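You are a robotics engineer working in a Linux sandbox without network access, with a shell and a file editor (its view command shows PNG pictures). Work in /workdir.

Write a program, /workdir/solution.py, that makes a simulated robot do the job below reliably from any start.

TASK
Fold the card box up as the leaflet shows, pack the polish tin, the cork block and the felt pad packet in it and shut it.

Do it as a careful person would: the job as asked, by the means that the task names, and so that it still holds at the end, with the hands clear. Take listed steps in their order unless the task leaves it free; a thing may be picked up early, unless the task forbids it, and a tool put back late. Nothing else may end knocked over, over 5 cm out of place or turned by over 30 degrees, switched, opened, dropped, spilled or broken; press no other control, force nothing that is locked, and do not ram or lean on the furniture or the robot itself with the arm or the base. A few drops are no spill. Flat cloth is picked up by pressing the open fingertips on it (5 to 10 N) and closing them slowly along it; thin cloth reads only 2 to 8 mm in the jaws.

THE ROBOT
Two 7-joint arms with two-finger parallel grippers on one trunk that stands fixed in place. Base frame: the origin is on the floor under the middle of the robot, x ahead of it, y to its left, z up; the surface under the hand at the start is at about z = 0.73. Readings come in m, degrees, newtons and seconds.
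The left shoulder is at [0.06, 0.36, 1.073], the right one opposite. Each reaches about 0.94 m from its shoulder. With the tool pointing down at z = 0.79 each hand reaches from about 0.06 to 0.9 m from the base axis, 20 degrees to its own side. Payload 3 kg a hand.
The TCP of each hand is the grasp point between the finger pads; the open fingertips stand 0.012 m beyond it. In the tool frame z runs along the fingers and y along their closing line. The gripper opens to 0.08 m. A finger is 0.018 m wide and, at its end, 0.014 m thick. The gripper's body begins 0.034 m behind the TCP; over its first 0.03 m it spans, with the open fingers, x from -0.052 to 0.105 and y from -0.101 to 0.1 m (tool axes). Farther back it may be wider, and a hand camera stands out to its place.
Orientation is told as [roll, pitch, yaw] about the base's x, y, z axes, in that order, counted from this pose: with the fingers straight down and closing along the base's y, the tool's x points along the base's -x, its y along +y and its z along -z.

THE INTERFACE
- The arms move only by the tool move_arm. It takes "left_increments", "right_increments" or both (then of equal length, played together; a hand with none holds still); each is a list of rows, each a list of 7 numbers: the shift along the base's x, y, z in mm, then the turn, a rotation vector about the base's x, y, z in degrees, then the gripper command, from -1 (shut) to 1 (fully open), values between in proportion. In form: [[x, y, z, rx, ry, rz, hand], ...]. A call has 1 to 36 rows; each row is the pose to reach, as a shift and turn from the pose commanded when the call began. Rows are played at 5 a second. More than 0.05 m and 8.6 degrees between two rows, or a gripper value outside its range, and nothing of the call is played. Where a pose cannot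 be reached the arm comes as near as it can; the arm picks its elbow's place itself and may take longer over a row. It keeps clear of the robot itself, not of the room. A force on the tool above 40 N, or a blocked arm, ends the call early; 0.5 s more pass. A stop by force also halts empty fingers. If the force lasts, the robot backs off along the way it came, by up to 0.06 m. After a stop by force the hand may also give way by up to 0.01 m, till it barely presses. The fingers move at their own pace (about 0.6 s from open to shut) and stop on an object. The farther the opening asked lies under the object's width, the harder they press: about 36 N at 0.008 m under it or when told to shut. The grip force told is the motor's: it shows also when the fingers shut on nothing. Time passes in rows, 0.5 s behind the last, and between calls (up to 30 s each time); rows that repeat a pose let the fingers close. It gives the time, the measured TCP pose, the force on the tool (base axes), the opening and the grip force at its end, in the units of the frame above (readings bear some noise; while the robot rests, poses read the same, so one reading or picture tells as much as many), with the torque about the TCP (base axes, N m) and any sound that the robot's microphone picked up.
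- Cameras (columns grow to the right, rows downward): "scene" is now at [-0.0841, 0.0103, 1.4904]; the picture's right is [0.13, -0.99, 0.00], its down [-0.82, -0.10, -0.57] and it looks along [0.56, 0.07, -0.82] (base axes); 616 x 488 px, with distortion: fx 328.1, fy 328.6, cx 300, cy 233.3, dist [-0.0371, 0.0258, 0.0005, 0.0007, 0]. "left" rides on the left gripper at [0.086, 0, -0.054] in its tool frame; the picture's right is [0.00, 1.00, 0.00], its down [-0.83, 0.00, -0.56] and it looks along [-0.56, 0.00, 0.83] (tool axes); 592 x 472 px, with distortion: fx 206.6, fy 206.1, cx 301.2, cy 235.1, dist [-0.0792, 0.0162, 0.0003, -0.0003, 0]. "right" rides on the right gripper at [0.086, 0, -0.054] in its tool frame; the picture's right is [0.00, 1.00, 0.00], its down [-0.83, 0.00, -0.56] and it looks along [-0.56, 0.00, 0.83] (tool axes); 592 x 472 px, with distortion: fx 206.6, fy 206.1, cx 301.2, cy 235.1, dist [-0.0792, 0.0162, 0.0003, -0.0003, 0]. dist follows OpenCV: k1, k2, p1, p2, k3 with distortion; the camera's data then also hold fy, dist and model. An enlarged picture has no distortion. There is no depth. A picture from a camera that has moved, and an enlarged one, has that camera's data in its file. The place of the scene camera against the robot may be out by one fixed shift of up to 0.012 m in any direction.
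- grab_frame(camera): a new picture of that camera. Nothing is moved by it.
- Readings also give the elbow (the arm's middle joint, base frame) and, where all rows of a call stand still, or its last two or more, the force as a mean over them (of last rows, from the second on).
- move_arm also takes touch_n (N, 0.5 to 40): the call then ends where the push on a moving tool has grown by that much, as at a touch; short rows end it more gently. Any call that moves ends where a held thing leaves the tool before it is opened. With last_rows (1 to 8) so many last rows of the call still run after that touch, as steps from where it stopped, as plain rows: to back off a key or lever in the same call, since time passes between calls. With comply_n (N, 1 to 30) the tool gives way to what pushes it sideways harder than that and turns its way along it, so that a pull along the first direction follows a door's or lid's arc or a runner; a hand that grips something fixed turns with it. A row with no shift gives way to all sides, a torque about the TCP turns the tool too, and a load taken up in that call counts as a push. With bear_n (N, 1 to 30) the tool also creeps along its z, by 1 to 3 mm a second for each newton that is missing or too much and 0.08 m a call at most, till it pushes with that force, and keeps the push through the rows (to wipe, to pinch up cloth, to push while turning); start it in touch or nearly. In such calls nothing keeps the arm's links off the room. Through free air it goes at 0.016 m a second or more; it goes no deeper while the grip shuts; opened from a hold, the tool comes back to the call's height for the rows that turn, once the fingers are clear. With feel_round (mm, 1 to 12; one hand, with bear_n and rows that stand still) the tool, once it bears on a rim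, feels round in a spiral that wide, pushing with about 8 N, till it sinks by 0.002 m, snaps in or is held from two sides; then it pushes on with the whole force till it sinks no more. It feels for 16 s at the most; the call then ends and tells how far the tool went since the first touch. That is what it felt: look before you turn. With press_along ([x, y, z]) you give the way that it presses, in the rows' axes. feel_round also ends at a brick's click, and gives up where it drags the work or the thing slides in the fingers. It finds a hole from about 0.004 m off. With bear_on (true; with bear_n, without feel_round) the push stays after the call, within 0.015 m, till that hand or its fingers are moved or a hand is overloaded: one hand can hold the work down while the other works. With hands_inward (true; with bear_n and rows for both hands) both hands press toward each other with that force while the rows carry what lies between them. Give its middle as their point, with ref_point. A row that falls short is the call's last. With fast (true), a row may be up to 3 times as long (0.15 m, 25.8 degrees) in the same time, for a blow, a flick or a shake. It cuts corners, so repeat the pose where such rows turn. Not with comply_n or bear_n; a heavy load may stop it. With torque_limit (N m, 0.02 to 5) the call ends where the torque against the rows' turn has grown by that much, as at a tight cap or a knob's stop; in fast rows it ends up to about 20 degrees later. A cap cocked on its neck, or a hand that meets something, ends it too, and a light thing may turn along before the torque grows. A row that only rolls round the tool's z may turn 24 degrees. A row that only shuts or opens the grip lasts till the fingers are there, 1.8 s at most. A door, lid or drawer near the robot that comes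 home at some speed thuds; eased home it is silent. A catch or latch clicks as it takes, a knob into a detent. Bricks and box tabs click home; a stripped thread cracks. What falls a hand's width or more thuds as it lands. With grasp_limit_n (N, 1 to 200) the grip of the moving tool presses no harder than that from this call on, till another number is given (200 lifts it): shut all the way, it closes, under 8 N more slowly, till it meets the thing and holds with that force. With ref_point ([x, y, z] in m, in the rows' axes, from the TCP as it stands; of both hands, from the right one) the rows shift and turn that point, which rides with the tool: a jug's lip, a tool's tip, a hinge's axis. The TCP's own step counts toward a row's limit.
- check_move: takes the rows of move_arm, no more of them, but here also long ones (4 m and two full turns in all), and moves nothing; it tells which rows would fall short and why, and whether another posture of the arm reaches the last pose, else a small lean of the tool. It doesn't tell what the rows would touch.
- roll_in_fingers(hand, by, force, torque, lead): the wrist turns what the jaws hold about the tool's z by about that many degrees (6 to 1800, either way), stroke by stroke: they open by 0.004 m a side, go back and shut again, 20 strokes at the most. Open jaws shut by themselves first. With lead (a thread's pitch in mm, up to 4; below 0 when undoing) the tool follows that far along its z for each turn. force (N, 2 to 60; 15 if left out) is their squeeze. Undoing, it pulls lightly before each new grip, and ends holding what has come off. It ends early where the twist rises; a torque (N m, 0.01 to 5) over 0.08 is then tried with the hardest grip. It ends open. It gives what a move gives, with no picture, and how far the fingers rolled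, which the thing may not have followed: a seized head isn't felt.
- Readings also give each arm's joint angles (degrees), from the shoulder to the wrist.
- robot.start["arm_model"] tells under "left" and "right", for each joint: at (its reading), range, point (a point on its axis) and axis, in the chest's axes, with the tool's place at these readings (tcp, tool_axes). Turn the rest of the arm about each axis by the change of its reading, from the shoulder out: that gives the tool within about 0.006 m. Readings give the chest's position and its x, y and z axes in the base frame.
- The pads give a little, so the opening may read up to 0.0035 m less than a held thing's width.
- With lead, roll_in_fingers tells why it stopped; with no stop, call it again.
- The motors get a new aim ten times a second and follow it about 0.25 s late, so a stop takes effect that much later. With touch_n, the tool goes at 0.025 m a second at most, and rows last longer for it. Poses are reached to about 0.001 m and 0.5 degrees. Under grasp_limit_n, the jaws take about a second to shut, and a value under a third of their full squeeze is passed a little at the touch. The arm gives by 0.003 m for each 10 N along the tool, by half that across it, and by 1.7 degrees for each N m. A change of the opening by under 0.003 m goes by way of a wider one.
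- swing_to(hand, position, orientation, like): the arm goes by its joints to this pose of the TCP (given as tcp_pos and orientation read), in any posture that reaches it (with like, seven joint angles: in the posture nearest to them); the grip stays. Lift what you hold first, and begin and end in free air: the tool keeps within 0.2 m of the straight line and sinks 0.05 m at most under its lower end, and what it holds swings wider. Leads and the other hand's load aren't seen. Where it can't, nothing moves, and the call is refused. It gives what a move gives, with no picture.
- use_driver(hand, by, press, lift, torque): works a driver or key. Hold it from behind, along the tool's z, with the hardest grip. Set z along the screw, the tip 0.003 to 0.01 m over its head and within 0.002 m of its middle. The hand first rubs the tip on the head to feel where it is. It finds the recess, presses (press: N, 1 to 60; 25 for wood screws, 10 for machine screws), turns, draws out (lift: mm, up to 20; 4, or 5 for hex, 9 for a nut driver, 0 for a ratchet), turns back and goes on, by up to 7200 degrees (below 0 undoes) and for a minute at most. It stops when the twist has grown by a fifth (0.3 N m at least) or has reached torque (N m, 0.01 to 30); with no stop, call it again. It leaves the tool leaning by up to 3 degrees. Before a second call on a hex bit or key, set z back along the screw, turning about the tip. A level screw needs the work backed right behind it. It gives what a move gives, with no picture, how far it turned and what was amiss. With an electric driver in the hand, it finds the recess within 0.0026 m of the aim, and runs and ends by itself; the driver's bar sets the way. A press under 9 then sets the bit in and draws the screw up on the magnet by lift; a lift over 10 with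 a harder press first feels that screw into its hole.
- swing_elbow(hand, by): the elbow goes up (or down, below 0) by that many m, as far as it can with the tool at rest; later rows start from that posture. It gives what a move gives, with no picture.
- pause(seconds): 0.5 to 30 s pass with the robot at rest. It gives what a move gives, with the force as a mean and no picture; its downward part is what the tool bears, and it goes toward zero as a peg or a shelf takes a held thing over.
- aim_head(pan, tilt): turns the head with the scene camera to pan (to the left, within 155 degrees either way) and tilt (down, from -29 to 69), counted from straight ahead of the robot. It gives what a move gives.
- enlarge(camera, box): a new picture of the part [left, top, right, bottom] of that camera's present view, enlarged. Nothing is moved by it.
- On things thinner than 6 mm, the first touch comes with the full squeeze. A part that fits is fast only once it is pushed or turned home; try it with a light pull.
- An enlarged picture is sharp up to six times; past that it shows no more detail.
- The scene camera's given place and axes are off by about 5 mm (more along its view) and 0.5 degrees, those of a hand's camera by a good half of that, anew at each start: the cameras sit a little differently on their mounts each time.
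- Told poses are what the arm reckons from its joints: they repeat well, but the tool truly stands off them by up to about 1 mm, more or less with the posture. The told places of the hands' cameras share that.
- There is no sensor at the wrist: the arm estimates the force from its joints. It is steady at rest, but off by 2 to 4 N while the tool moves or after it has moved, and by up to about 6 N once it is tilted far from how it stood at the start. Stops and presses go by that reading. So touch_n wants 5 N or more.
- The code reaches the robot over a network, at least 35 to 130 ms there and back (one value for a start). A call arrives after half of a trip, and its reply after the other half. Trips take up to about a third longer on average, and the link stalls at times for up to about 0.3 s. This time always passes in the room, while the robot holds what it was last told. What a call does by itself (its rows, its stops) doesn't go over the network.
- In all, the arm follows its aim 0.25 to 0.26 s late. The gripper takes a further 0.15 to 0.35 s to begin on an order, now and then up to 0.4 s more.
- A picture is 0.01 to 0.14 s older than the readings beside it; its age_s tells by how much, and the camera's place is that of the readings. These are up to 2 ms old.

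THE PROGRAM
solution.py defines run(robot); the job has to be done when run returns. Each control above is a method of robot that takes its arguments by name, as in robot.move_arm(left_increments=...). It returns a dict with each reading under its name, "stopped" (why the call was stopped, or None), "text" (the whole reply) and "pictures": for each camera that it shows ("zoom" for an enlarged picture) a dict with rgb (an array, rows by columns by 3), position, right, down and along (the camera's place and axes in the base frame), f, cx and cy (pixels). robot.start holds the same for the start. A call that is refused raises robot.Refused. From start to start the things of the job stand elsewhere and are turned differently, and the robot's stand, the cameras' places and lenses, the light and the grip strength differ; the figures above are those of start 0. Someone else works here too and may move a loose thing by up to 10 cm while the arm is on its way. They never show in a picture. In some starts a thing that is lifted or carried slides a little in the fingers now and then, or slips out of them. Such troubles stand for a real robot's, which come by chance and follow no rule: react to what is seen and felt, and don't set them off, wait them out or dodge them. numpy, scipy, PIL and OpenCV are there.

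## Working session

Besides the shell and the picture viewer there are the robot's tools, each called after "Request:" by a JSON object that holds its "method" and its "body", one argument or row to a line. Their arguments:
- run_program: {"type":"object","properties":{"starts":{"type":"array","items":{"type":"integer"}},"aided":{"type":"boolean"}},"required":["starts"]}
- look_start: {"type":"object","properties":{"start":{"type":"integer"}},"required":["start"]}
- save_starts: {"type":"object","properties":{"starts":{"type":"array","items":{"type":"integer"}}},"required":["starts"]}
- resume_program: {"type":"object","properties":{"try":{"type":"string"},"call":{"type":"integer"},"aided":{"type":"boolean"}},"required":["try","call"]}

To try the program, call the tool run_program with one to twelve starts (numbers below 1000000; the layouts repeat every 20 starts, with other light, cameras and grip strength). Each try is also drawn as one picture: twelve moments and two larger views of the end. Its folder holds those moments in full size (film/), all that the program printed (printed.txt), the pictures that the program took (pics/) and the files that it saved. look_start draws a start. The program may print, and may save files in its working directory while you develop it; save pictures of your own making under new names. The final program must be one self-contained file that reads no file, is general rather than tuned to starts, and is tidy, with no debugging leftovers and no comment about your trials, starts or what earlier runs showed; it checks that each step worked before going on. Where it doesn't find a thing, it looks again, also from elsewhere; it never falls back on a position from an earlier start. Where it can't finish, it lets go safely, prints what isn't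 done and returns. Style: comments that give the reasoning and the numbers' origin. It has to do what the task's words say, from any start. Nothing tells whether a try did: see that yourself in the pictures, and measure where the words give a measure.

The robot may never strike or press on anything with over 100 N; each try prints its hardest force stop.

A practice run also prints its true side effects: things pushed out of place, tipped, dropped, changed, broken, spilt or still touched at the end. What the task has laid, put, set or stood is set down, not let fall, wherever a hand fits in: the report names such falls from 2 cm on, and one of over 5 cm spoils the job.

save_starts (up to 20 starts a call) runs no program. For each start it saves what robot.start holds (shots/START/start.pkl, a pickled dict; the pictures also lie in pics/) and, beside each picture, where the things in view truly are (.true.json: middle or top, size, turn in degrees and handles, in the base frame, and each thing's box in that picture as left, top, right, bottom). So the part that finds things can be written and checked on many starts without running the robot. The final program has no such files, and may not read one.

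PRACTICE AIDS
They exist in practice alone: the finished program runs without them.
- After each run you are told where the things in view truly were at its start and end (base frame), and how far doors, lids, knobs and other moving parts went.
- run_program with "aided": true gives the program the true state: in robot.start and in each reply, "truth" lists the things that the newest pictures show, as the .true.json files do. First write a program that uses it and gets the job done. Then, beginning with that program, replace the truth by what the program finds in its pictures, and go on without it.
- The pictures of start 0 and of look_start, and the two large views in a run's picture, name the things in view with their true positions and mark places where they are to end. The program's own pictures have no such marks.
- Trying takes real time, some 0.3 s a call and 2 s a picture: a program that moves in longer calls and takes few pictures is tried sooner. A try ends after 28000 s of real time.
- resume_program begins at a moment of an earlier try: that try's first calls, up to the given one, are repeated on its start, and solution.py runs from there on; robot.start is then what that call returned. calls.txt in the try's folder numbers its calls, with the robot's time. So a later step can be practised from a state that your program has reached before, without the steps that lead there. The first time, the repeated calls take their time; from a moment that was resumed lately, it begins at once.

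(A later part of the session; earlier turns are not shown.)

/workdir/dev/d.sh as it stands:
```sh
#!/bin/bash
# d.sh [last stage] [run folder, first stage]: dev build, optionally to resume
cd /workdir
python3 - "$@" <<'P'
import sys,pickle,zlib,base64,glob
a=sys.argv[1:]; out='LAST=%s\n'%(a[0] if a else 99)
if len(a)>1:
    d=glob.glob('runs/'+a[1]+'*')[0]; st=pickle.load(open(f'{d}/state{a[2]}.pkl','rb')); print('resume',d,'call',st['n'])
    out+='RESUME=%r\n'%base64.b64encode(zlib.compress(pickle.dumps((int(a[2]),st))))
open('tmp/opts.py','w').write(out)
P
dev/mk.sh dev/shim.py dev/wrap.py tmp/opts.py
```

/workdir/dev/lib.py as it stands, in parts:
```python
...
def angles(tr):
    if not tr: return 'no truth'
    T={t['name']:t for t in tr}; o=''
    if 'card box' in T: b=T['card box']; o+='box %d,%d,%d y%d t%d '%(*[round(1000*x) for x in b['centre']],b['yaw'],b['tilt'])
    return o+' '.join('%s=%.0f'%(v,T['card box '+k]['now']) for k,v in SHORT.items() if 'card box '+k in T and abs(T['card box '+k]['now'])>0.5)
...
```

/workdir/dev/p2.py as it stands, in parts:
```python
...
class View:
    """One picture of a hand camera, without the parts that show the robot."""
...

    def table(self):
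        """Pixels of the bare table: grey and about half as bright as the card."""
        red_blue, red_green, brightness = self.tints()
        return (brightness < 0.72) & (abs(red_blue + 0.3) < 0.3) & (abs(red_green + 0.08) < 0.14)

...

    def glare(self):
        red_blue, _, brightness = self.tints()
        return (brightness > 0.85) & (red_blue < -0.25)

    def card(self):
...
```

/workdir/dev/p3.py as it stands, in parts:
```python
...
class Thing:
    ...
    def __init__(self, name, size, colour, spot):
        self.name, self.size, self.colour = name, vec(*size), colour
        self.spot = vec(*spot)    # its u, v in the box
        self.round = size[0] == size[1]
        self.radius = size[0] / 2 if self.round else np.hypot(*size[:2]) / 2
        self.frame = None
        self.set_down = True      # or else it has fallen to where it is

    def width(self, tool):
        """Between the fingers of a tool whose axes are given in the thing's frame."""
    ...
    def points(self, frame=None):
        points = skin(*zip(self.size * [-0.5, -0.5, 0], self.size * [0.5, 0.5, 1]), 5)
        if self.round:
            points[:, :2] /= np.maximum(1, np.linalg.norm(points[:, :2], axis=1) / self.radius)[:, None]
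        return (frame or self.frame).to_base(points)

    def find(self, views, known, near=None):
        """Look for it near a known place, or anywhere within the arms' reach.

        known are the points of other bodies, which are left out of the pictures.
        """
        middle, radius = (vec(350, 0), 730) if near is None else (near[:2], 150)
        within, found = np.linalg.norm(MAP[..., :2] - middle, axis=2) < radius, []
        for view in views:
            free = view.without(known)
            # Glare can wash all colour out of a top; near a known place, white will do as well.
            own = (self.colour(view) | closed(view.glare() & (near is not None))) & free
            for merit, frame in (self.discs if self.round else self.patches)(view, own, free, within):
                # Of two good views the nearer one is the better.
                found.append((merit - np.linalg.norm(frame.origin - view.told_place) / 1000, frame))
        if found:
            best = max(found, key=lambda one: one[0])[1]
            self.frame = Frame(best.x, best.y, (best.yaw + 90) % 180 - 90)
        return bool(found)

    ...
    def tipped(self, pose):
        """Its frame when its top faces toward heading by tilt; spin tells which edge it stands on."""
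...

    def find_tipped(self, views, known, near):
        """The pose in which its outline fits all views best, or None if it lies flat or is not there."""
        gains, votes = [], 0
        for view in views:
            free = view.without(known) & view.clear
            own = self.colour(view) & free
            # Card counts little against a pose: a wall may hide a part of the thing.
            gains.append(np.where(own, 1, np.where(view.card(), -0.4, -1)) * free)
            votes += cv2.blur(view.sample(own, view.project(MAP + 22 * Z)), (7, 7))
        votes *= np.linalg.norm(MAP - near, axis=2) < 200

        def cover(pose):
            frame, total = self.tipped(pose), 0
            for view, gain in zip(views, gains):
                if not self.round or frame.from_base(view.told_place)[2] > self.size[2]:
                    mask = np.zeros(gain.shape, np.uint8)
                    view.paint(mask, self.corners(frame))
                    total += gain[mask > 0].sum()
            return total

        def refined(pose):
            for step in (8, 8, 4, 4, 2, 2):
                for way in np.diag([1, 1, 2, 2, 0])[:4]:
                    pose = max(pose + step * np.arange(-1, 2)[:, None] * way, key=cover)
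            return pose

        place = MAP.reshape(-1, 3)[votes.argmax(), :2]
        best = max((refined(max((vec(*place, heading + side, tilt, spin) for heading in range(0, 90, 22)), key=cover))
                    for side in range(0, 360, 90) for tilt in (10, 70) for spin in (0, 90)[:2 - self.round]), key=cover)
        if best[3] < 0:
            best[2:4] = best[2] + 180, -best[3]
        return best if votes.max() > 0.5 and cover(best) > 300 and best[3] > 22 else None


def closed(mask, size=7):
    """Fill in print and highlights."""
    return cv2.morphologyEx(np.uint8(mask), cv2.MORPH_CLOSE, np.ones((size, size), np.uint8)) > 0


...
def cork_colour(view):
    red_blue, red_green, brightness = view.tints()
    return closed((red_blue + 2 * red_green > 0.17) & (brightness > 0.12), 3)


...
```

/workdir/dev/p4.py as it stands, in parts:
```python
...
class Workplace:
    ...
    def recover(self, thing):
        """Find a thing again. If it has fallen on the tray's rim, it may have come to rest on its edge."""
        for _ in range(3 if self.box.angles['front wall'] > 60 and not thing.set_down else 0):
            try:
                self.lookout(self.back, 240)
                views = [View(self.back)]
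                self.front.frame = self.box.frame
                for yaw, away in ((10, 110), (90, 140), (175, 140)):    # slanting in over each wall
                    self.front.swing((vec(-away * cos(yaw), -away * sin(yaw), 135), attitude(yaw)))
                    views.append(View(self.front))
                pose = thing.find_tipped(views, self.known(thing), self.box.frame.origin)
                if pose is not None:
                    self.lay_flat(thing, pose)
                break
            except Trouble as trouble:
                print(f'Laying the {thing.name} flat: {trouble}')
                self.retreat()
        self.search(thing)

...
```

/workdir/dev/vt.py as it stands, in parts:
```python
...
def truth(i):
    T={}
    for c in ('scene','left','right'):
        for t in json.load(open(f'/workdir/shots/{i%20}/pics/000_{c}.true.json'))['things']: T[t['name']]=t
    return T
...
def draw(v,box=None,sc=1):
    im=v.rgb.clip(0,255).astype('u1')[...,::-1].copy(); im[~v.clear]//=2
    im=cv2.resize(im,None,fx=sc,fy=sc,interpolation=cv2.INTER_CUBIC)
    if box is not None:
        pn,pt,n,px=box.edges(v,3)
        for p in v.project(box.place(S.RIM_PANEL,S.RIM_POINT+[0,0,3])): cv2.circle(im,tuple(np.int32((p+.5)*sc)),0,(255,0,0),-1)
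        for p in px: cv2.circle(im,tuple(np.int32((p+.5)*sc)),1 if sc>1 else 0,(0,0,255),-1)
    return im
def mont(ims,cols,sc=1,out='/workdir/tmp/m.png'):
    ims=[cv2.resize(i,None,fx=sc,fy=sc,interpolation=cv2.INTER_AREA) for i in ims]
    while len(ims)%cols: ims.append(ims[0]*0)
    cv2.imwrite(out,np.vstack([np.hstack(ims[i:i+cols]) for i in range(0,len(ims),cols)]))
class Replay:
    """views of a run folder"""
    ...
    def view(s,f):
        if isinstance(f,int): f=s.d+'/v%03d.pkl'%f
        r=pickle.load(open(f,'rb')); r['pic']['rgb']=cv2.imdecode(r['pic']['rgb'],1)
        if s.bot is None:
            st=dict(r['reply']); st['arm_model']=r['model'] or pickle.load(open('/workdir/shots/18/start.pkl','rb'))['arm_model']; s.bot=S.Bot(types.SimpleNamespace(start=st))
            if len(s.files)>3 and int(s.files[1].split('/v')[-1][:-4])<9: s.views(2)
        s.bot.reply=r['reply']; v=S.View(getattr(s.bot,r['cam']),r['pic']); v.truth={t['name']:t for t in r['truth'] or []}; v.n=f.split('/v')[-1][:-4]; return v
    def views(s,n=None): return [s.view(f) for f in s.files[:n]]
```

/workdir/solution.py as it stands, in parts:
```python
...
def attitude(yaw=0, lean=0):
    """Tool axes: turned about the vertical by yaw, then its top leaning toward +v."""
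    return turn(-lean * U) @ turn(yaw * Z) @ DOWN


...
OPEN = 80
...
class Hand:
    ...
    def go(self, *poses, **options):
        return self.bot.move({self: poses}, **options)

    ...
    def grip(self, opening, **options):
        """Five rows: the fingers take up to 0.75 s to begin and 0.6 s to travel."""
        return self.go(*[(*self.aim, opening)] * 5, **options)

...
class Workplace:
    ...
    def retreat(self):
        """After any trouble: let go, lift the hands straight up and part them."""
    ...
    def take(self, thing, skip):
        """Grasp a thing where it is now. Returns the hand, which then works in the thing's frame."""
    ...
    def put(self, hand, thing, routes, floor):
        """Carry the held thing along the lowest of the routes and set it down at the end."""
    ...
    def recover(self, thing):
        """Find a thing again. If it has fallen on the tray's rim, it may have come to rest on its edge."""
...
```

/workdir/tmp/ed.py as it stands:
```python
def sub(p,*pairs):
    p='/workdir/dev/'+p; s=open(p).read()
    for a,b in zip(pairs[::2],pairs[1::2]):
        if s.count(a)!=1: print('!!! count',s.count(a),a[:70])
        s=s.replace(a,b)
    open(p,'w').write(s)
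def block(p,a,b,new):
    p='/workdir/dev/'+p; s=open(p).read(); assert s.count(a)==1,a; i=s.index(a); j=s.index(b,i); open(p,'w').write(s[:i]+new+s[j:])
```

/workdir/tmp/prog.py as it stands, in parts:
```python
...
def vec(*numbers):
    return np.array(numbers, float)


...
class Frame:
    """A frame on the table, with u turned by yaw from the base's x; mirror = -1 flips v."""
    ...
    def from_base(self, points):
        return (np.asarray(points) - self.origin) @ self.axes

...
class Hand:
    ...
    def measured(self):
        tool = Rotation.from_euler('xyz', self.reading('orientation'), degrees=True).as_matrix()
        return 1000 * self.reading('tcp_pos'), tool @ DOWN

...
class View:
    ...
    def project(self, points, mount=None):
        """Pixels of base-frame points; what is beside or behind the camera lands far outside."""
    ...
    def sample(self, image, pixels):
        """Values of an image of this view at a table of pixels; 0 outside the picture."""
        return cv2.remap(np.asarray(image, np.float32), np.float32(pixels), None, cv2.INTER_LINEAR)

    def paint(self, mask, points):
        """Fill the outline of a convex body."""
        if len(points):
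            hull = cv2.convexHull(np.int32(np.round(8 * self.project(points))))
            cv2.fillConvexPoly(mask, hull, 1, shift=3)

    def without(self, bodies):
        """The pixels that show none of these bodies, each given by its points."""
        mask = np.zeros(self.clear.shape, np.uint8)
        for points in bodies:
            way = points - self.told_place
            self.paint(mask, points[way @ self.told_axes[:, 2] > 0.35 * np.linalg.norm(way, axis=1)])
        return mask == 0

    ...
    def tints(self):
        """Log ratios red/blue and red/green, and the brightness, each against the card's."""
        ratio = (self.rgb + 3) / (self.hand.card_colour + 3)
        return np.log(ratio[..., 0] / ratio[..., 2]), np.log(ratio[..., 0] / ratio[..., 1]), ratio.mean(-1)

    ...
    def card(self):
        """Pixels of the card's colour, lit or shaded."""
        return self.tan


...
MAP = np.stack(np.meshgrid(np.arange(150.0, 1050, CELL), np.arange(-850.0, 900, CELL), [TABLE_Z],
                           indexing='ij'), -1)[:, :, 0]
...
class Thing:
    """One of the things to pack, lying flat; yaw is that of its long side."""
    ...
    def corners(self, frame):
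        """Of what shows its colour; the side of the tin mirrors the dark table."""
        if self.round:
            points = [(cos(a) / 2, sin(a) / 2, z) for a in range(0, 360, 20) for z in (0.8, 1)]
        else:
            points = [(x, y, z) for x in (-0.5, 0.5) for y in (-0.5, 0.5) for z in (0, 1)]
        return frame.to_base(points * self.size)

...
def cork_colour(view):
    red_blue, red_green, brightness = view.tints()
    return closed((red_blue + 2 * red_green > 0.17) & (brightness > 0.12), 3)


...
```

View /workdir/tmp/m.png

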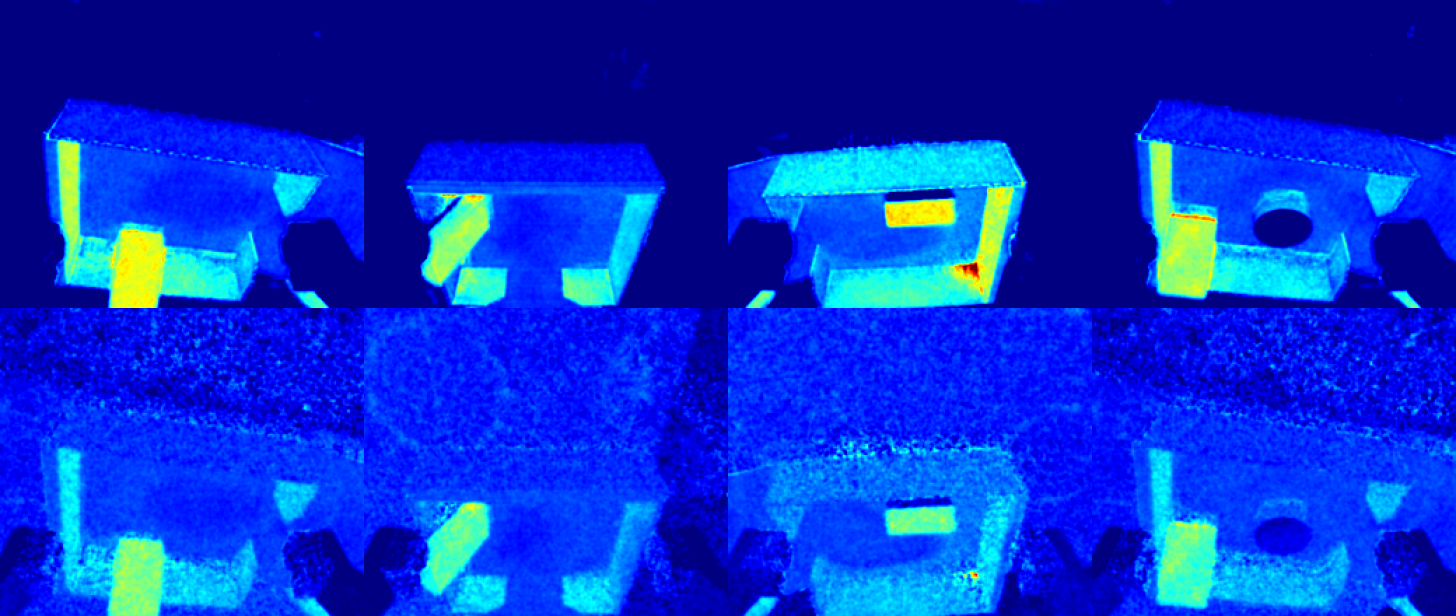

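```bash
cd /workdir && cat > tmp/ck.py <<'E'
import sys; sys.path.insert(0,'/workdir/dev')
from vt import *
import os
from multiprocessing import Pool
cv2.setNumThreads(1)
AS=(0.25,0.33,0.4,0.5)
def one(d):
    R=Replay(d); out=[]
    if not os.path.exists(d+'/state2.pkl') or not os.path.exists(d+'/v004.pkl'): return []
    st=pickle.load(open(d+'/state2.pkl','rb')); R.view(R.files[0])
    for h,x in zip(R.bot.hands,st['hands']): h.card_colour=x[2]; h.mount=x[1]
    th=S.Thing('cork block',(70,44,19),S.cork_colour,(0,0))
    log={l.split()[0]:l.split()[2] for l in open(d+'/log.txt') if ' grab ' in l}
    for f in R.files:
        who=log.get(str(int(f.split('/v')[-1][:-4])),'')
        if who[:3] not in('tak','put','ove'): continue
        v=R.view(f); t=v.truth.get('cork block')
        if not t: continue
        c=np.array(t['centre'])*1000
        if np.linalg.norm(v.told_place-c)>(250 if who[:3]!='ove' else 560): continue
        fr=S.Frame(c[0],c[1],t['yaw']); m=np.zeros(v.clear.shape,np.uint8); v.paint(m,th.corners(fr))
        old=S.cork_colour(v)&v.clear
        ins=(cv2.erode(m,np.ones((5,5)))>0)&old; outs=(cv2.dilate(m,np.ones((11,11)))==0)&old&(cv2.dilate(m,np.ones((151,151)))>0)
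        if ins.sum()<50: continue
        rb,rg,b=v.tints(); row=[]
        for a in AS:
            x=cv2.GaussianBlur(rg-a*rb,(0,0),1.2); row+=[np.percentile(x[ins],20),np.percentile(x[outs],80) if outs.sum()>500 and who[:5]=='put/d' else np.nan]
        out.append((who[:5],row))
    return out
ds=sorted(sum([glob.glob('/workdir/runs/%s*'%k) for k in('049','044','041','040')],[]))
res=sum(Pool(2).map(one,ds),[])
for key in('overv','take/','put/d'):
    A=1000*np.array([r[1] for r in res if r[0]==key]); print(key,len(A)); print(np.nanpercentile(A,[0,10,50,90,100],axis=0))
E
OMP_NUM_THREADS=1 timeout 570 python3 tmp/ck.py 2>/dev/null
```

```text
overv 129
[[46.   nan 36.2  nan 25.6  nan  4.2  nan]
 [52.5  nan 39.7  nan 27.2  nan  8.7  nan]
 [63.5  nan 47.3  nan 33.   nan 12.2  nan]
 [67.6  nan 51.5  nan 38.6  nan 20.3  nan]
 [78.9  nan 62.   nan 47.1  nan 30.3  nan]]
take/ 65
[[50.   nan 37.3  nan 25.8  nan  8.9  nan]
 [51.9  nan 40.2  nan 29.2  nan 10.8  nan]
 [61.   nan 47.6  nan 34.7  nan 14.3  nan]
 [75.1  nan 57.2  nan 41.   nan 20.4  nan]
 [81.6  nan 63.6  nan 48.5  nan 27.   nan]]
put/d 97
[[ 51.9  36.   38.8  21.1  23.4   5.8  -0.4 -16.2]
 [ 57.8  41.   41.7  25.4  26.7  11.9   3.9  -2.7]
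 [ 65.1  54.2  49.1  31.8  33.6  18.9  11.4   5.3]
 [ 85.6  63.1  65.   39.4  47.6  25.6  22.7  13.2]
 [131.5 126.3 105.3  97.5  82.1  72.9  48.2  48.1]]
```

```bash
cd /workdir && python3 - <<'E'
import sys; sys.path.insert(0,'tmp')
from ed import *
sub('p3.py',"""    return closed((red_blue + 2 * red_green > 0.17) & (brightness > 0.12), 3)
""","""    # Card that is lit by other card is as deep in colour, but less red: about 0.025 against 0.055.
    red = gaussian_filter(red_green - red_blue / 3, 1.2) > RED
    return closed((red_blue + 2 * red_green > 0.17) & (brightness > 0.12) & red, 3)
""","def closed(mask, size=7):","RED=0.033\ndef closed(mask, size=7):")
E
cat > tmp/ck2.py <<'E'
import sys; sys.path.insert(0,'/workdir/dev')
from vt import *
import os,time
from multiprocessing import Pool
cv2.setNumThreads(1)
TH=(-9,0.028,0.036)
def one(d):
    R=Replay(d); out=[]
    if not os.path.exists(d+'/state2.pkl') or not os.path.exists(d+'/v004.pkl'): return []
    st=pickle.load(open(d+'/state2.pkl','rb')); R.view(R.files[0])
    for h,x in zip(R.bot.hands,st['hands']): h.card_colour=x[2]; h.mount=x[1]
    th=S.Thing('cork block',(70,44,19),S.cork_colour,(0,0)); lf=[np.float64(st['leaflet'])]
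    def ev(vs,t,near):
        c=np.array(t['centre'])*1000; row=[]
        for S.RED in TH:
            ok=th.find(vs,lf,np.r_[c[:2],730] if near else None)
            row+=[np.hypot(th.frame.x-c[0],th.frame.y-c[1]),abs((th.frame.yaw-t['yaw']+90)%180-90)] if ok else [99,99]
        return row
    vs=R.views(4); T={}
    for v in vs: T|=v.truth
    if 'cork block' in T: out.append(('survey',d[14:],ev(vs,T['cork block'],0)))
    log={l.split()[0]:l.split()[2] for l in open(d+'/log.txt') if ' grab ' in l}
    for f in R.files:
        who=log.get(str(int(f.split('/v')[-1][:-4])),'')
        if who[:3] not in('tak','put'): continue
        v=R.view(f); t=v.truth.get('cork block')
        if not t or np.linalg.norm(v.hand.measured()[0][:2]-1000*np.array(t['centre'][:2]))>25: continue
        out.append((who[:5],d[14:]+' '+v.n,ev([v],t,1)))
    return out
ds=sorted(sum([glob.glob('/workdir/runs/%s*'%k) for k in('049','044','041','040')],[]))
res=sum(Pool(2).map(one,ds),[])
for key in('survey','take/','put/p','put/d'):
    A=np.array([r[2] for r in res if r[0]==key]); print(key,len(A)); print(np.percentile(A,[50,90,100],axis=0))
E
OMP_NUM_THREADS=1 timeout 500 python3 tmp/ck2.py
cat > tmp/t3.py <<'E'
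import sys; sys.path.insert(0,'/workdir/dev')
from vt import *
R=Replay('048_start27'); st=pickle.load(open('/workdir/runs/044_start27/state9.pkl','rb'))
v=R.view(329)
for h,x in zip(R.bot.hands,st['hands']): h.table_error,h.mount,h.card_colour,h.opening=x; h.grey=None
th=S.Thing('cork block',(70,44,19),S.cork_colour,(0,0))
for ns in ((329,331,333,335),(801,803,805,807)):
  vs=[R.view(n) for n in ns]; print(vs[1].truth['cork block'])
  for S.RED in (0.028,0.036,0.045): t=time.time(); print(S.RED,th.find_tipped(vs,[np.float64(st['leaflet'])],S.vec(495,-105,730)),time.time()-t)
E
timeout 70 python3 tmp/t3.py
```

```text
survey 34
[[ 2.6  4.   2.6  4.   2.5  4. ]
 [ 4.9  8.5  4.9  8.5  5.5  8.5]
 [ 7.6 13.   7.6 13.  99.  99. ]]
take/ 59
[[3.3 0.8 3.3 0.8 3.1 0.5]
 [4.4 1.5 4.4 1.5 4.5 1.5]
 [5.5 1.8 5.5 1.8 5.5 2.5]]
put/p 25
[[3.  0.5 3.  0.5 3.  0.5]
 [4.  1.  4.  1.  4.3 1. ]
 [4.5 2.  4.5 2.  4.8 2. ]]
put/d 33
[[2.2 0.5 2.4 0.5 2.7 1. ]
 [5.  1.  5.3 1.  4.9 1.7]
 [6.7 5.5 6.6 1.8 7.4 2.8]]
{'name': 'cork block', 'centre': [0.564, -0.124, 0.768], 'size': [0.07, 0.044, 0.019], 'yaw': 1.0, 'tilt': 60, 'foot_top_z': [0.733, 0.803]}
0.028 None 0.832176923751831
0.036 None 0.8284697532653809
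0.045 [ 561. -122.  174.   58.    0.] 0.8290262222290039
{'name': 'cork block', 'centre': [0.55, -0.165, 0.764], 'size': [0.07, 0.044, 0.019], 'yaw': 0.0, 'tilt': 42, 'foot_top_z': [0.733, 0.794]}
0.028 [ 549. -164.  178.   46.    0.] 0.8187339305877686
0.036 [ 549. -164.  176.   46.    0.] 0.8052608966827393
0.045 [ 549. -164.  174.   46.    0.] 0.8153543472290039
```

```bash
cd /workdir && python3 - <<'E'
import sys; sys.path.insert(0,'tmp')
from ed import *
sub('p3.py',"RED=0.033\n","","""    # Card that is lit by other card is as deep in colour, but less red: about 0.025 against 0.055.
    red = gaussian_filter(red_green - red_blue / 3, 1.2) > RED
""","""    # Card that is lit by other card is as deep in colour, but mostly less red; cork gives 0.035 or more.
    red = gaussian_filter(red_green - red_blue / 3, 1.2) > 0.026
""")
block('p3.py',"    def find_tipped(self","\n\ndef closed(",'''    def find_tipped(self, views, known, near):
        """The pose in which its outline fits all views best, or None if it lies flat or is not there."""
        gains, votes = [], 0
        for view in views:
            free = view.without(known) & view.clear
            own = self.colour(view) & free
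            # Card counts little against a pose: a wall may hide a part of the thing.
            gains.append(np.where(own, 1, np.where(view.card(), -0.4, -1)) * free)
            votes += cv2.blur(view.sample(own, view.project(MAP + 25 * Z)), (7, 7))
        votes *= np.linalg.norm(MAP - near, axis=2) < 200

        def cover(pose):
            frame, total = self.tipped(pose), 0
            for view, gain in zip(views, gains):
                # The tin shows its colour on its top alone.
                if not self.round or frame.from_base(view.told_place)[2] > self.size[2]:
                    mask = np.zeros(gain.shape, np.uint8)
                    view.paint(mask, self.corners(frame))
                    total += cv2.sumElems(cv2.copyTo(gain, mask))[0]
            return total

        def refined(pose):
            for step in (8, 8, 4, 4, 2, 2):
                for way in np.diag([1, 1, 2, 2, 0])[:4]:
                    pose = max(pose + step * np.arange(-1, 2)[:, None] * way, key=cover)
            return pose

        guesses = []
        for _ in range(3):
            place = MAP.reshape(-1, 3)[votes.argmax()]
            votes[np.linalg.norm(MAP - place, axis=2) < 35] = 0
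            for side, tilt, spin in itertools.product(range(0, 360, 90), (10, 65), (0,) if self.round else (0, 90)):
                guesses.append(max((vec(*place[:2], side + more, tilt, spin) for more in (0, 22, 45, 68)), key=cover))
        best = max(map(refined, guesses), key=cover)
        if best[3] < 0:
            best[2:4] = best[2] + 180, -best[3]
        return best if cover(best) > 300 and best[3] > 22 else None
''')
E
sed -i 's/for S.RED in (0.028,0.036,0.045)/for S.RED in (0,)/' tmp/t3.py; python3 tmp/t3.py
```

```text
{'name': 'cork block', 'centre': [0.564, -0.124, 0.768], 'size': [0.07, 0.044, 0.019], 'yaw': 1.0, 'tilt': 60, 'foot_top_z': [0.733, 0.803]}
0 [570. -93. 156.  50.  90.] 2.2142200469970703
{'name': 'cork block', 'centre': [0.55, -0.165, 0.764], 'size': [0.07, 0.044, 0.019], 'yaw': 0.0, 'tilt': 42, 'foot_top_z': [0.733, 0.794]}
0 [ 549. -164.  178.   46.    0.] 2.1996519565582275
```

```bash
cd /workdir && python3 - <<'E'
import sys; sys.path.insert(0,'tmp')
from ed import *
sub('p3.py',"""    # Card that is lit by other card is as deep in colour, but mostly less red; cork gives 0.035 or more.
    red = gaussian_filter(red_green - red_blue / 3, 1.2) > 0.026
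    return closed((red_blue + 2 * red_green > 0.17) & (brightness > 0.12) & red, 3)
""","""    return closed((red_blue + 2 * red_green > 0.17) & (brightness > 0.12) & (view.redness() > 0.026), 3)
""","            own = self.colour(view) & free\n","            own = self.colour(view) & free & ~(view.card() & (view.redness() < 0.044))\n")
sub('p2.py',"    def table(self):",'''    def redness(self):
        """Tells cork (0.035 to 0.07) from card that is lit by other card (up to 0.04)."""
        red_blue, red_green, _ = self.tints()
        return gaussian_filter(red_green - red_blue / 3, 1.2)

    def table(self):''')
E
python3 tmp/t3.py
cat > tmp/hook.py <<'E'

def HOOK(job,robot):
    ft=Thing.find_tipped
    def ft2(s,*a):
        p=ft(s,*a); robot.log.write('   TIPPED %s\n'%p); print('  tipped',p); return p
    Thing.find_tipped=ft2
    for K,drop in DROPS:
        thing=job.things[K]; home=Frame(thing.frame.x,thing.frame.y,0) if K!=1 else Frame(*HOME1); key=thing.name[:4]
        try:
            hand=job.take(thing,0); hand.frame=job.box.frame; p,tool=hand.aim
            hand.go((vec(*p[:2],85),tool),(vec(*drop[:2],85),attitude(drop[2])),carry=True); hand.grip(OPEN)
            job.retreat(); View(hand); print('DROP',key,drop,robot.seen[key])
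            job.recover(thing); print('  after',robot.seen[key],'found',thing.frame.origin,round(thing.frame.yaw))
            if np.linalg.norm(thing.frame.origin-home.origin)>40:
                job.put(job.take(thing,0),thing,[[home]],0); print('  home',robot.seen[key])
        except (Trouble,GiveUp) as e:
            print('  FAIL',e); job.retreat(); return
E
dev/d.sh 12 044_start27 9; cat tmp/hook.py >> solution.py; echo "HOME1=(660,-60,0); DROPS=[(2,(80,-20,0)),(0,(80,-20,0)),(0,(94,-20,0)),(0,(0,-84,0)),(2,(0,-94,0)),(1,(86,-20,0)),(1,(0,-88,0))]" >> solution.py
```

```text
{'name': 'cork block', 'centre': [0.564, -0.124, 0.768], 'size': [0.07, 0.044, 0.019], 'yaw': 1.0, 'tilt': 60, 'foot_top_z': [0.733, 0.803]}
0 [ 560. -123.  174.   58.    0.] 2.475785493850708
{'name': 'cork block', 'centre': [0.55, -0.165, 0.764], 'size': [0.07, 0.044, 0.019], 'yaw': 0.0, 'tilt': 42, 'foot_top_z': [0.733, 0.794]}
0 [ 549. -164.  176.   45.    0.] 2.519775867462158
resume runs/044_start27 call 310
```

Request:
{"method": "resume_program", "body": {
  "try": "044_start27",
  "call": 310,
  "aided": true
}}

```text
start 27: the program ran to its end; ended at 732 s after 137 calls; force stops 0; side effects: none; picture: runs/050_start27/film.png
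truly, at the start (base frame, m): card box middle [0.607, -0.049, 0.731], turned 12.0 degrees; polish tin middle [0.553, -0.336, 0.74], turned 38.0 degrees; card box inside top [0.607, -0.047, 0.733], turned 12.0 degrees; cork block middle [0.62, -0.426, 0.739], turned 32.0 degrees; felt pad packet middle [0.653, 0.343, 0.74], turned -75.0 degrees; card box lid middle [0.561, 0.173, 0.731], turned to 0.0 degrees (shut 90.0, open 0.0); card box back wall middle [0.584, 0.064, 0.731], turned to -0.0 degrees (shut 90.0, open 0.0); card box left lid wing middle [0.462, 0.155, 0.731], turned to 0.0 degrees (shut 90.0, open 0.0); card box left back ear middle [0.476, 0.041, 0.731], turned to 0.0 degrees (shut 90.0, open 0.0); card box right lid wing middle [0.659, 0.196, 0.731], turned to 0.0 degrees (shut 90.0, open 0.0); card box left front ear middle [0.523, -0.186, 0.731], turned to -0.0 degrees (shut 90.0, open 0.0); card box lid flap middle [0.54, 0.276, 0.731], turned to 0.0 degrees (shut 90.0, open 0.0); card box right back ear middle [0.692, 0.086, 0.731], turned to 0.0 degrees (shut 90.0, open 0.0); card box inner wall middle [0.642, -0.216, 0.731], turned to 0.0 degrees (shut 90.0, open 0.0); card box wall top middle [0.636, -0.189, 0.731], turned to -0.0 degrees (shut 90.0, open 0.0); card box left side middle [0.499, -0.071, 0.731], turned to 0.0 degrees (shut 90.0, open 0.0)
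truly, at the end (base frame, m): card box middle [0.495, -0.105, 0.731], turned 1.0 degrees; polish tin middle [0.707, -0.33, 0.74], turned 140.0 degrees; card box inside top [0.495, -0.103, 0.733], turned 1.0 degrees; cork block middle [0.616, -0.425, 0.739], turned 180.0 degrees; felt pad packet middle [0.736, 0.341, 0.74], turned 0.0 degrees; card box lid flap middle [0.492, 0.192, 0.829], turned to 74.5 degrees (shut 90.0, open 0.0); card box wall top middle [0.496, -0.193, 0.779], turned to 90.9 degrees (shut 90.0, open 0.0); card box left front ear middle [0.439, -0.194, 0.756], turned to 89.6 degrees (shut 90.0, open 0.0); card box left lid wing middle [0.414, 0.109, 0.798], turned to 98.1 degrees (shut 90.0, open 0.0); card box front wall middle [0.496, -0.197, 0.756], turned to 89.4 degrees (shut 90.0, open 0.0); card box inner wall middle [0.496, -0.189, 0.756], turned to 88.2 degrees (shut 90.0, open 0.0); card box right front ear middle [0.554, -0.192, 0.756], turned to 89.6 degrees (shut 90.0, open 0.0); card box lid middle [0.493, 0.113, 0.779], turned to -1.7 degrees (shut 90.0, open 0.0); card box left side middle [0.409, -0.106, 0.756], turned to 89.9 degrees (shut 90.0, open 0.0); card box right lid wing middle [0.572, 0.11, 0.798], turned to 98.4 degrees (shut 90.0, open 0.0); card box right side middle [0.582, -0.104, 0.756], turned to 89.3 degrees (shut 90.0, open 0.0)
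truly, parts that move: card box lid turns from 90 (shut) to 0 (open) degrees: 0 at the start, -1.7 to 11.9 on the way, -1.7 at the end; card box back wall turns from 90 (shut) to 0 (open) degrees: -0 at the start, -0.4 to 30.4 on the way, 21.9 at the end; card box left lid wing turns from 90 (shut) to 0 (open) degrees: 0 at the start, -0.1 to 168.9 on the way, 98.1 at the end; card box left back ear turns from 90 (shut) to 0 (open) degrees: 0 at the start, -64 to 158.4 on the way, 91.3 at the end; card box right lid wing turns from 90 (shut) to 0 (open) degrees: 0 at the start, 0 to 169.8 on the way, 98.4 at the end; card box left front ear turns from 90 (shut) to 0 (open) degrees: -0 at the start, -64.1 to 150.8 on the way, 89.6 at the end; card box lid flap turns from 90 (shut) to 0 (open) degrees: 0 at the start, 0 to 130.2 on the way, 74.5 at the end; card box right back ear turns from 90 (shut) to 0 (open) degrees: 0 at the start, -51.7 to 159.1 on the way, 91.8 at the end
DROP poli (80, -20, 0) 531,-124,743,y142,t180
  tipped None
  after 531,-124,743,y142,t180 found [ 531.2 -123.8  730. ] 0
  home 707,-330,740,y140,t180
DROP cork (80, -20, 0) 505,-125,742,y-179,t180
  tipped None
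  after 505,-125,742,y-179,t180 found [ 548.5 -207.2  730. ] 16
  home 616,-425,739,y180,t180
  FAIL the cork block was not grasped
```

```bash
cd /workdir && tail -62 runs/050_start27/log.txt | cut -c1-150 | grep -v "overviews"
```

```text
393 swin rest/take L(380,350,330.1) F -1,-1,0|0,0,1  
394 swin take/HOOK R(549,-207,179.5) F 0,-1,0|0,0,2  
395  take/HOOK R(548,-208,100.3) F 0,0,0|-2,-1,2  
396 grab take/HOOK 
397  rise/take R(548,-208,179.4) F 1,-1,0|-2,1,1  
398 swin take/HOOK R(505,-122,179.7) F 0,-1,0|1,-1,1  
399  take/HOOK R(504,-122,99.0) F 0,0,0|0,1,3  
400 grab take/HOOK 
401  take/HOOK R(506,-124,43.3) F 1,0,-1|-1,0,2  
402  take/HOOK R(508,-124,21.6) F 1,0,1|-1,0,3  
403  grip/take R(508,-124,21.9) F 1,0,0|0,0,1  cork=505,-124,743,y-180,t180
404  put/HOOK R(619,-425,34.5) F -1,0,2|0,1,1  cork=616,-425,753,y180,t178
405  put/HOOK R(619,-425,34.3) F 0,0,2|0,1,1  cork=616,-425,751,y180,t177
406  put/HOOK R(619,-425,23.9) F 1,0,1|0,-2,1  STOP row 5 (right hand): F changed by as much as was asked cork=616,-425,741,y180,t178
407  grip/put R(619,-425,23.8) F 1,0,1|1,0,1  cork=616,-425,739,y180,t180
408  rise/put R(619,-424,130.5) F 1,1,1|0,0,1  
409 grab put/HOOK 
410  rise/take R(618,-424,179.6) F 1,0,0|0,0,0  
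411 swin take/HOOK R(634,-425,179.7) F 0,0,0|-2,0,1  
412  take/HOOK R(634,-424,99.6) F 0,1,1|0,1,3  
413 grab take/HOOK 
423 swin rest/take L(380,349,330.2) F 0,-1,0|-1,0,2  
424 swin take/HOOK R(550,-207,179.1) F 0,-1,0|0,0,2  
425  take/HOOK R(551,-207,99.7) F 0,0,-1|-1,0,2  
426 grab take/HOOK 
436 swin rest/take L(380,350,329.8) F 1,0,0|0,-1,2  
437 swin take/HOOK R(547,-203,179.8) F 0,0,0|0,-1,1  
438  take/HOOK R(549,-204,99.6) F -1,0,0|0,-2,2  
439 grab take/HOOK 
440  rise/take R(548,-204,179.2) F -1,0,0|-1,-1,1  
441 swin take/HOOK R(605,-107,179.9) F 1,0,1|0,0,1  
442  take/HOOK R(606,-107,99.8) F 1,-1,1|0,0,2  
443 grab take/HOOK 
444  rise/lift R(606,-108,111.2) F 1,-2,0|0,-1,0  
445  rise/lift R(605,-107,169.4) F 0,-1,0|0,-1,2  
446  rise/rest R(606,-107,219.0) F 0,-1,-1|-1,0,1  
447 swin rest/part R(379,-350,330.0) F 0,1,0|0,0,1  
```

```bash
cd /workdir && cat > tmp/t1.py <<'E'
import sys; sys.path.insert(0,'/workdir/dev')
from vt import *
R=Replay('050_start27'); st=pickle.load(open('/workdir/runs/044_start27/state9.pkl','rb'))
v=R.view(R.files[0])
for h,x in zip(R.bot.hands,st['hands']): h.table_error,h.mount,h.card_colour,h.opening=x; h.grey=None
ims=[]
print([f[-7:-4] for f in R.files[-16:]])
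for n in (400,409,413,418,422,439):
    v=R.view(n)
    im=draw(v); m=S.cork_colour(v); im2=im.copy(); cs,_=cv2.findContours(np.uint8(m),cv2.RETR_LIST,cv2.CHAIN_APPROX_NONE); cv2.drawContours(im2,cs,-1,(0,0,255),1); ims.append(im2[:380])
    t=v.truth.get('cork block')
    if t:
        p=v.project(np.array([[np.array(t['centre'])*1000+[0,0,9]]])); print(n,[np.round(1000*v.sample(cv2.blur(np.float32(x),(7,7)),p)) for x in (*v.tints(),v.redness())])
mont(ims,3,0.85)
E
python3 tmp/t1.py
```

```text
['392', '396', '400', '409', '413', '417', '418', '421', '422', '426', '430', '431', '434', '435', '439', '443']
400 [array([[-484.]], dtype=float32), array([[-176.]], dtype=float32), array([[858.]], dtype=float32), array([[-15.]], dtype=float32)]
409 [array([[-531.]], dtype=float32), array([[-195.]], dtype=float32), array([[1008.]], dtype=float32), array([[-18.]], dtype=float32)]
413 [array([[-526.]], dtype=float32), array([[-192.]], dtype=float32), array([[768.]], dtype=float32), array([[-17.]], dtype=float32)]
418 [array([[-526.]], dtype=float32), array([[-193.]], dtype=float32), array([[1087.]], dtype=float32), array([[-18.]], dtype=float32)]
422 [array([[-528.]], dtype=float32), array([[-193.]], dtype=float32), array([[993.]], dtype=float32), array([[-18.]], dtype=float32)]
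439 [array([[-533.]], dtype=float32), array([[-196.]], dtype=float32), array([[1015.]], dtype=float32), array([[-18.]], dtype=float32)]
```

View /workdir/tmp/m.png

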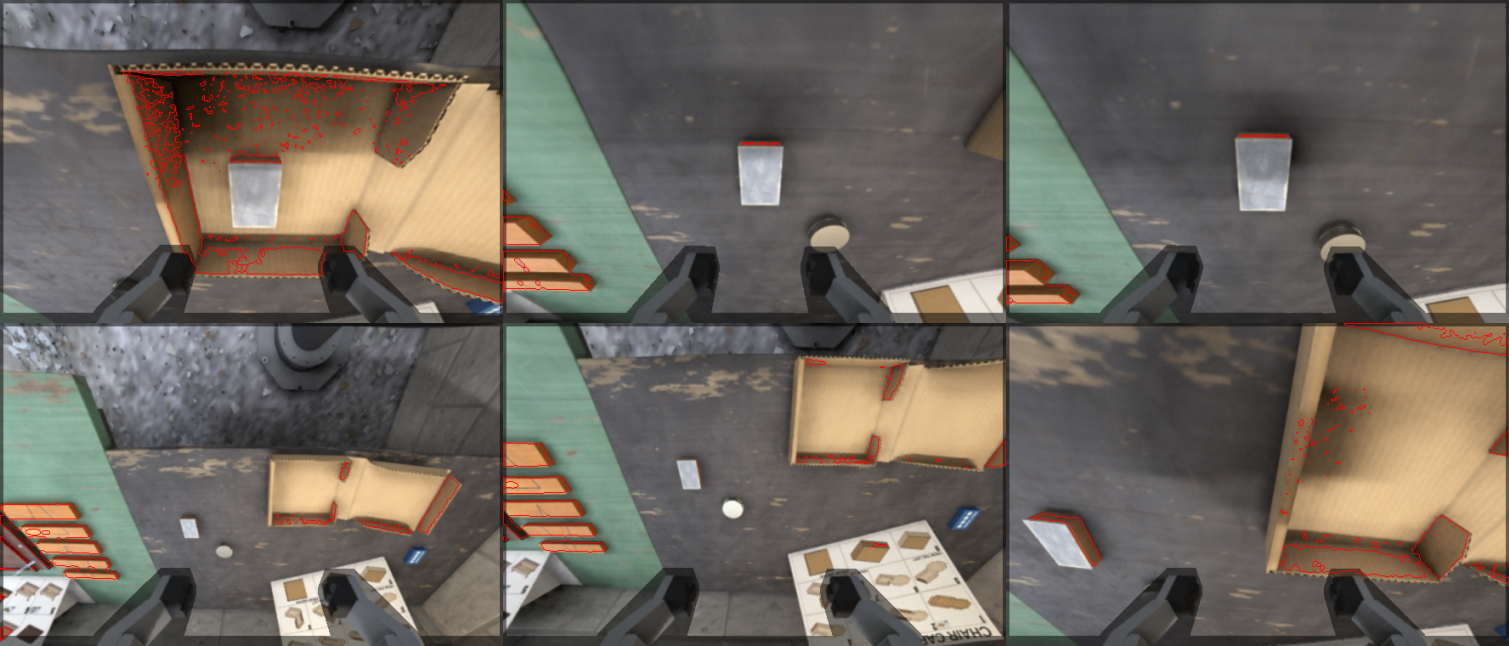

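```bash
cd /workdir && python3 - <<'E'
import sys; sys.path.insert(0,'tmp')
from ed import *
sub('p2.py',"""    def glare(self):
        red_blue, _, brightness = self.tints()
        return (brightness > 0.85) & (red_blue < -0.25)
""","""    def pale(self, least):
        red_blue, _, brightness = self.tints()
        return (brightness > least) & (red_blue < -0.25)
""")
sub('p3.py',"""            # Glare can wash all colour out of a top; near a known place, white will do as well.
            own = (self.colour(view) | closed(view.glare() & (near is not None))) & free
""","""            own = self.pixels(view, near is not None) & free
""","    def find(self, views, known, near=None):",'''    def pixels(self, view, expected):
        """Glare can wash all colour out of a top, so where it is expected, white will do as well."""
        if self.tumbled:    # the cork block's underside is grey, just brighter than the table's sheen
            return self.colour(view) | closed(view.pale(0.68))
        return self.colour(view) | closed(view.pale(0.85) & expected)

    def find(self, views, known, near=None):''',
"""        self.set_down = True      # or else it has fallen to where it is
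""","""        self.set_down = True      # or else it has fallen to where it is
        self.tumbled = False      # it may have turned over
""","own = self.colour(view) & free & ~(view.card()","own = self.pixels(view, True) & free & ~(view.card()")
sub('p4.py',"""        for _ in range(3 if self.box.angles['front wall'] > 60 and not thing.set_down else 0):
            try:
""","""        for _ in range(3 if self.box.angles['front wall'] > 60 and not thing.set_down else 0):
            thing.tumbled = True
            try:
""")
E
cat > tmp/t4.py <<'E'
import sys; sys.path.insert(0,'/workdir/dev')
from vt import *
R=Replay('050_start27'); st=pickle.load(open('/workdir/runs/044_start27/state9.pkl','rb'))
v=R.view(R.files[0])
for h,x in zip(R.bot.hands,st['hands']): h.table_error,h.mount,h.card_colour,h.opening=x; h.grey=None
th=S.Thing('cork block',(70,44,19),S.cork_colour,(0,0)); th.tumbled=True; tin=S.Thing('t',(54,54,20),S.tin_colour,(0,0)); tin.frame=S.Frame(707,-330)
kn=[np.float64(st['leaflet']),tin.points()]
ns=[int(f[-7:-4]) for f in R.files]; print(ns)
for n,near in (([400],(505,-125)),([409],(616,-425)),([413],(616,-425)),([417,418,421,422],None),(ns[-19:-15],None)):
    print(n,th.find([R.view(k) for k in n],kn,near and np.r_[near,730.]),th.frame.origin,th.frame.yaw)
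print(th.find_tipped([R.view(k) for k in ns[-23:-19]],kn,S.vec(495,-105,730)))
E
python3 tmp/t4.py; sed -i 's/^th=S.Thing(.cork block.,(70,44,19),S.cork_colour,(0,0))$/&; th.tumbled=True/' tmp/t3.py; python3 tmp/t3.py
dev/d.sh 12 044_start27 9; cat tmp/hook.py >> solution.py; echo "HOME1=(660,-60,0); DROPS=[(0,(94,-20,0)),(0,(0,-84,0)),(0,(84,-20,0)),(2,(0,-94,0)),(1,(86,-20,0)),(1,(0,-88,0))]" >> solution.py
```

```text
[315, 327, 329, 331, 333, 335, 340, 341, 344, 345, 349, 358, 362, 374, 376, 378, 380, 382, 387, 388, 391, 392, 396, 400, 409, 413, 417, 418, 421, 422, 426, 430, 431, 434, 435, 439, 443]
{'name': 'cork block', 'centre': [0.564, -0.124, 0.768], 'size': [0.07, 0.044, 0.019], 'yaw': 1.0, 'tilt': 60, 'foot_top_z': [0.733, 0.803]}
0 [ 560. -123.  174.   58.    0.] 2.4505181312561035
{'name': 'cork block', 'centre': [0.55, -0.165, 0.764], 'size': [0.07, 0.044, 0.019], 'yaw': 0.0, 'tilt': 42, 'foot_top_z': [0.733, 0.794]}
0 [ 549. -164.  176.   45.    0.] 2.512540102005005
resume runs/044_start27 call 310Traceback (most recent call last):
  File "/workdir/tmp/t4.py", line 10, in <module>
    print(n,th.find([R.view(k) for k in n],kn,near and np.r_[near,730.]),th.frame.origin,th.frame.yaw)
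                                                                         ^^^^^^^^^^^^^^^
AttributeError: 'NoneType' object has no attribute 'origin'
```

Request:
{"method": "resume_program", "body": {
  "try": "044_start27",
  "call": 310,
  "aided": true
}}

```text
start 27: the program ran to its end; ended at 637 s after 71 calls; force stops 0; side effects: care cork was dropped, not set down; cork block was let fall 5 cm into its place; picture: runs/051_start27/film.png
truly, at the start (base frame, m): card box middle [0.607, -0.049, 0.731], turned 12.0 degrees; polish tin middle [0.553, -0.336, 0.74], turned 38.0 degrees; card box inside top [0.607, -0.047, 0.733], turned 12.0 degrees; cork block middle [0.62, -0.426, 0.739], turned 32.0 degrees; felt pad packet middle [0.653, 0.343, 0.74], turned -75.0 degrees; card box lid middle [0.561, 0.173, 0.731], turned to 0.0 degrees (shut 90.0, open 0.0); card box back wall middle [0.584, 0.064, 0.731], turned to -0.0 degrees (shut 90.0, open 0.0); card box left lid wing middle [0.462, 0.155, 0.731], turned to 0.0 degrees (shut 90.0, open 0.0); card box left back ear middle [0.476, 0.041, 0.731], turned to 0.0 degrees (shut 90.0, open 0.0); card box right lid wing middle [0.659, 0.196, 0.731], turned to 0.0 degrees (shut 90.0, open 0.0); card box left front ear middle [0.523, -0.186, 0.731], turned to -0.0 degrees (shut 90.0, open 0.0); card box lid flap middle [0.54, 0.276, 0.731], turned to 0.0 degrees (shut 90.0, open 0.0); card box right back ear middle [0.692, 0.086, 0.731], turned to 0.0 degrees (shut 90.0, open 0.0); card box inner wall middle [0.642, -0.216, 0.731], turned to 0.0 degrees (shut 90.0, open 0.0); card box wall top middle [0.636, -0.189, 0.731], turned to -0.0 degrees (shut 90.0, open 0.0); card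 box left side middle [0.499, -0.071, 0.731], turned to 0.0 degrees (shut 90.0, open 0.0)
truly, at the end (base frame, m): card box middle [0.495, -0.105, 0.731], turned 1.0 degrees; polish tin middle [0.708, -0.33, 0.74], turned 39.0 degrees; card box inside top [0.495, -0.103, 0.733], turned 1.0 degrees; cork block middle [0.652, -0.123, 0.739], turned -179.0 degrees; felt pad packet middle [0.736, 0.341, 0.74], turned 0.0 degrees; card box lid flap middle [0.492, 0.192, 0.828], turned to 74.5 degrees (shut 90.0, open 0.0); card box wall top middle [0.496, -0.193, 0.779], turned to 90.9 degrees (shut 90.0, open 0.0); card box left front ear middle [0.439, -0.194, 0.756], turned to 89.6 degrees (shut 90.0, open 0.0); card box left lid wing middle [0.414, 0.109, 0.798], turned to 98.1 degrees (shut 90.0, open 0.0); card box front wall middle [0.496, -0.197, 0.756], turned to 89.4 degrees (shut 90.0, open 0.0); card box inner wall middle [0.496, -0.189, 0.756], turned to 88.2 degrees (shut 90.0, open 0.0); card box right front ear middle [0.554, -0.193, 0.756], turned to 89.6 degrees (shut 90.0, open 0.0); card box lid middle [0.493, 0.113, 0.779], turned to -1.7 degrees (shut 90.0, open 0.0); card box left side middle [0.409, -0.106, 0.756], turned to 90.0 degrees (shut 90.0, open 0.0); card box right lid wing middle [0.572, 0.11, 0.798], turned to 98.4 degrees (shut 90.0, open 0.0); card box right side middle [0.582, -0.104, 0.756], turned to 89.3 degrees (shut 90.0, open 0.0)
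truly, parts that move: card box lid turns from 90 (shut) to 0 (open) degrees: 0 at the start, -1.7 to 0 on the way, -1.7 at the end; card box back wall turns from 90 (shut) to 0 (open) degrees: -0 at the start, -0 to 21.8 on the way, 21.8 at the end; card box left lid wing turns from 90 (shut) to 0 (open) degrees: 0 at the start, 0 to 98.1 on the way, 98.1 at the end; card box left back ear turns from 90 (shut) to 0 (open) degrees: 0 at the start, 0 to 91.3 on the way, 91.3 at the end; card box right lid wing turns from 90 (shut) to 0 (open) degrees: 0 at the start, 0 to 98.4 on the way, 98.4 at the end; card box left front ear turns from 90 (shut) to 0 (open) degrees: -0 at the start, -0 to 89.6 on the way, 89.6 at the end; card box lid flap turns from 90 (shut) to 0 (open) degrees: 0 at the start, 0 to 74.5 on the way, 74.5 at the end; card box right back ear turns from 90 (shut) to 0 (open) degrees: 0 at the start, 0 to 91.8 on the way, 91.8 at the end
DROP cork (94, -20, 0) 652,-123,739,y-179,t180
  tipped None
  after 652,-123,739,y-179,t180 found [ 656.5 -120.   730. ] 6
  FAIL the cork block was not grasped
```

```bash
cd /workdir && grep "grab take" runs/051_start27/log.txt | cut -c1-40 | tr '\n' ';'; cat > tmp/t1.py <<'E'
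import sys; sys.path.insert(0,'/workdir/dev')
from vt import *
st=pickle.load(open('/workdir/runs/044_start27/state9.pkl','rb'))
th=S.Thing('cork block',(70,44,19),S.cork_colour,(0,0)); th.tumbled=True
ims=[]
for run,ns in (('050_start27',(400,409,413)),('051_start27',None)):
  R=Replay(run); v=R.view(R.files[0])
  for h,x in zip(R.bot.hands,st['hands']): h.table_error,h.mount,h.card_colour,h.opening=x; h.grey=None
  ns=ns or [int(l.split()[0]) for l in open(R.d+'/log.txt') if 'grab take' in l][1:4]
  for n in ns:
    v=R.view(n)
    im=draw(v); m=th.pixels(v,True); im2=im.copy(); cs,_=cv2.findContours(np.uint8(m),cv2.RETR_LIST,cv2.CHAIN_APPROX_NONE); cv2.drawContours(im2,cs,-1,(0,0,255),1); ims.append(im2[:380])
    c=np.array(v.truth['cork block']['centre'])*1000; p=v.project(np.array([[c+[0,0,9]]])); print(n,[int(1000*v.sample(cv2.blur(np.float32(x),(7,7)),p)[0,0]) for x in v.tints()],th.find([v],[],c),th.frame and (th.frame.origin-c))
mont(ims,3,0.7)
E
python3 tmp/t1.py
```

```text
315 grab take/HOOK ;349 grab take/HOOK ;353 grab take/HOOK ;366 grab take/HOOK ;370 grab take/HOOK ;400 [-483, -176, 858] False None
409 [-530, -194, 1007] True [ 5.8  0.8 -9. ]
413 [-526, -192, 768] True [ 3.   0.8 -9. ]
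349 [-466, -169, 856] True [30.5  2.2 -9. ]
353 [-452, -165, 550] False [30.5  2.2 -9. ]
366 [-467, -168, 770] True [30.5  2.2 -9. ]
```

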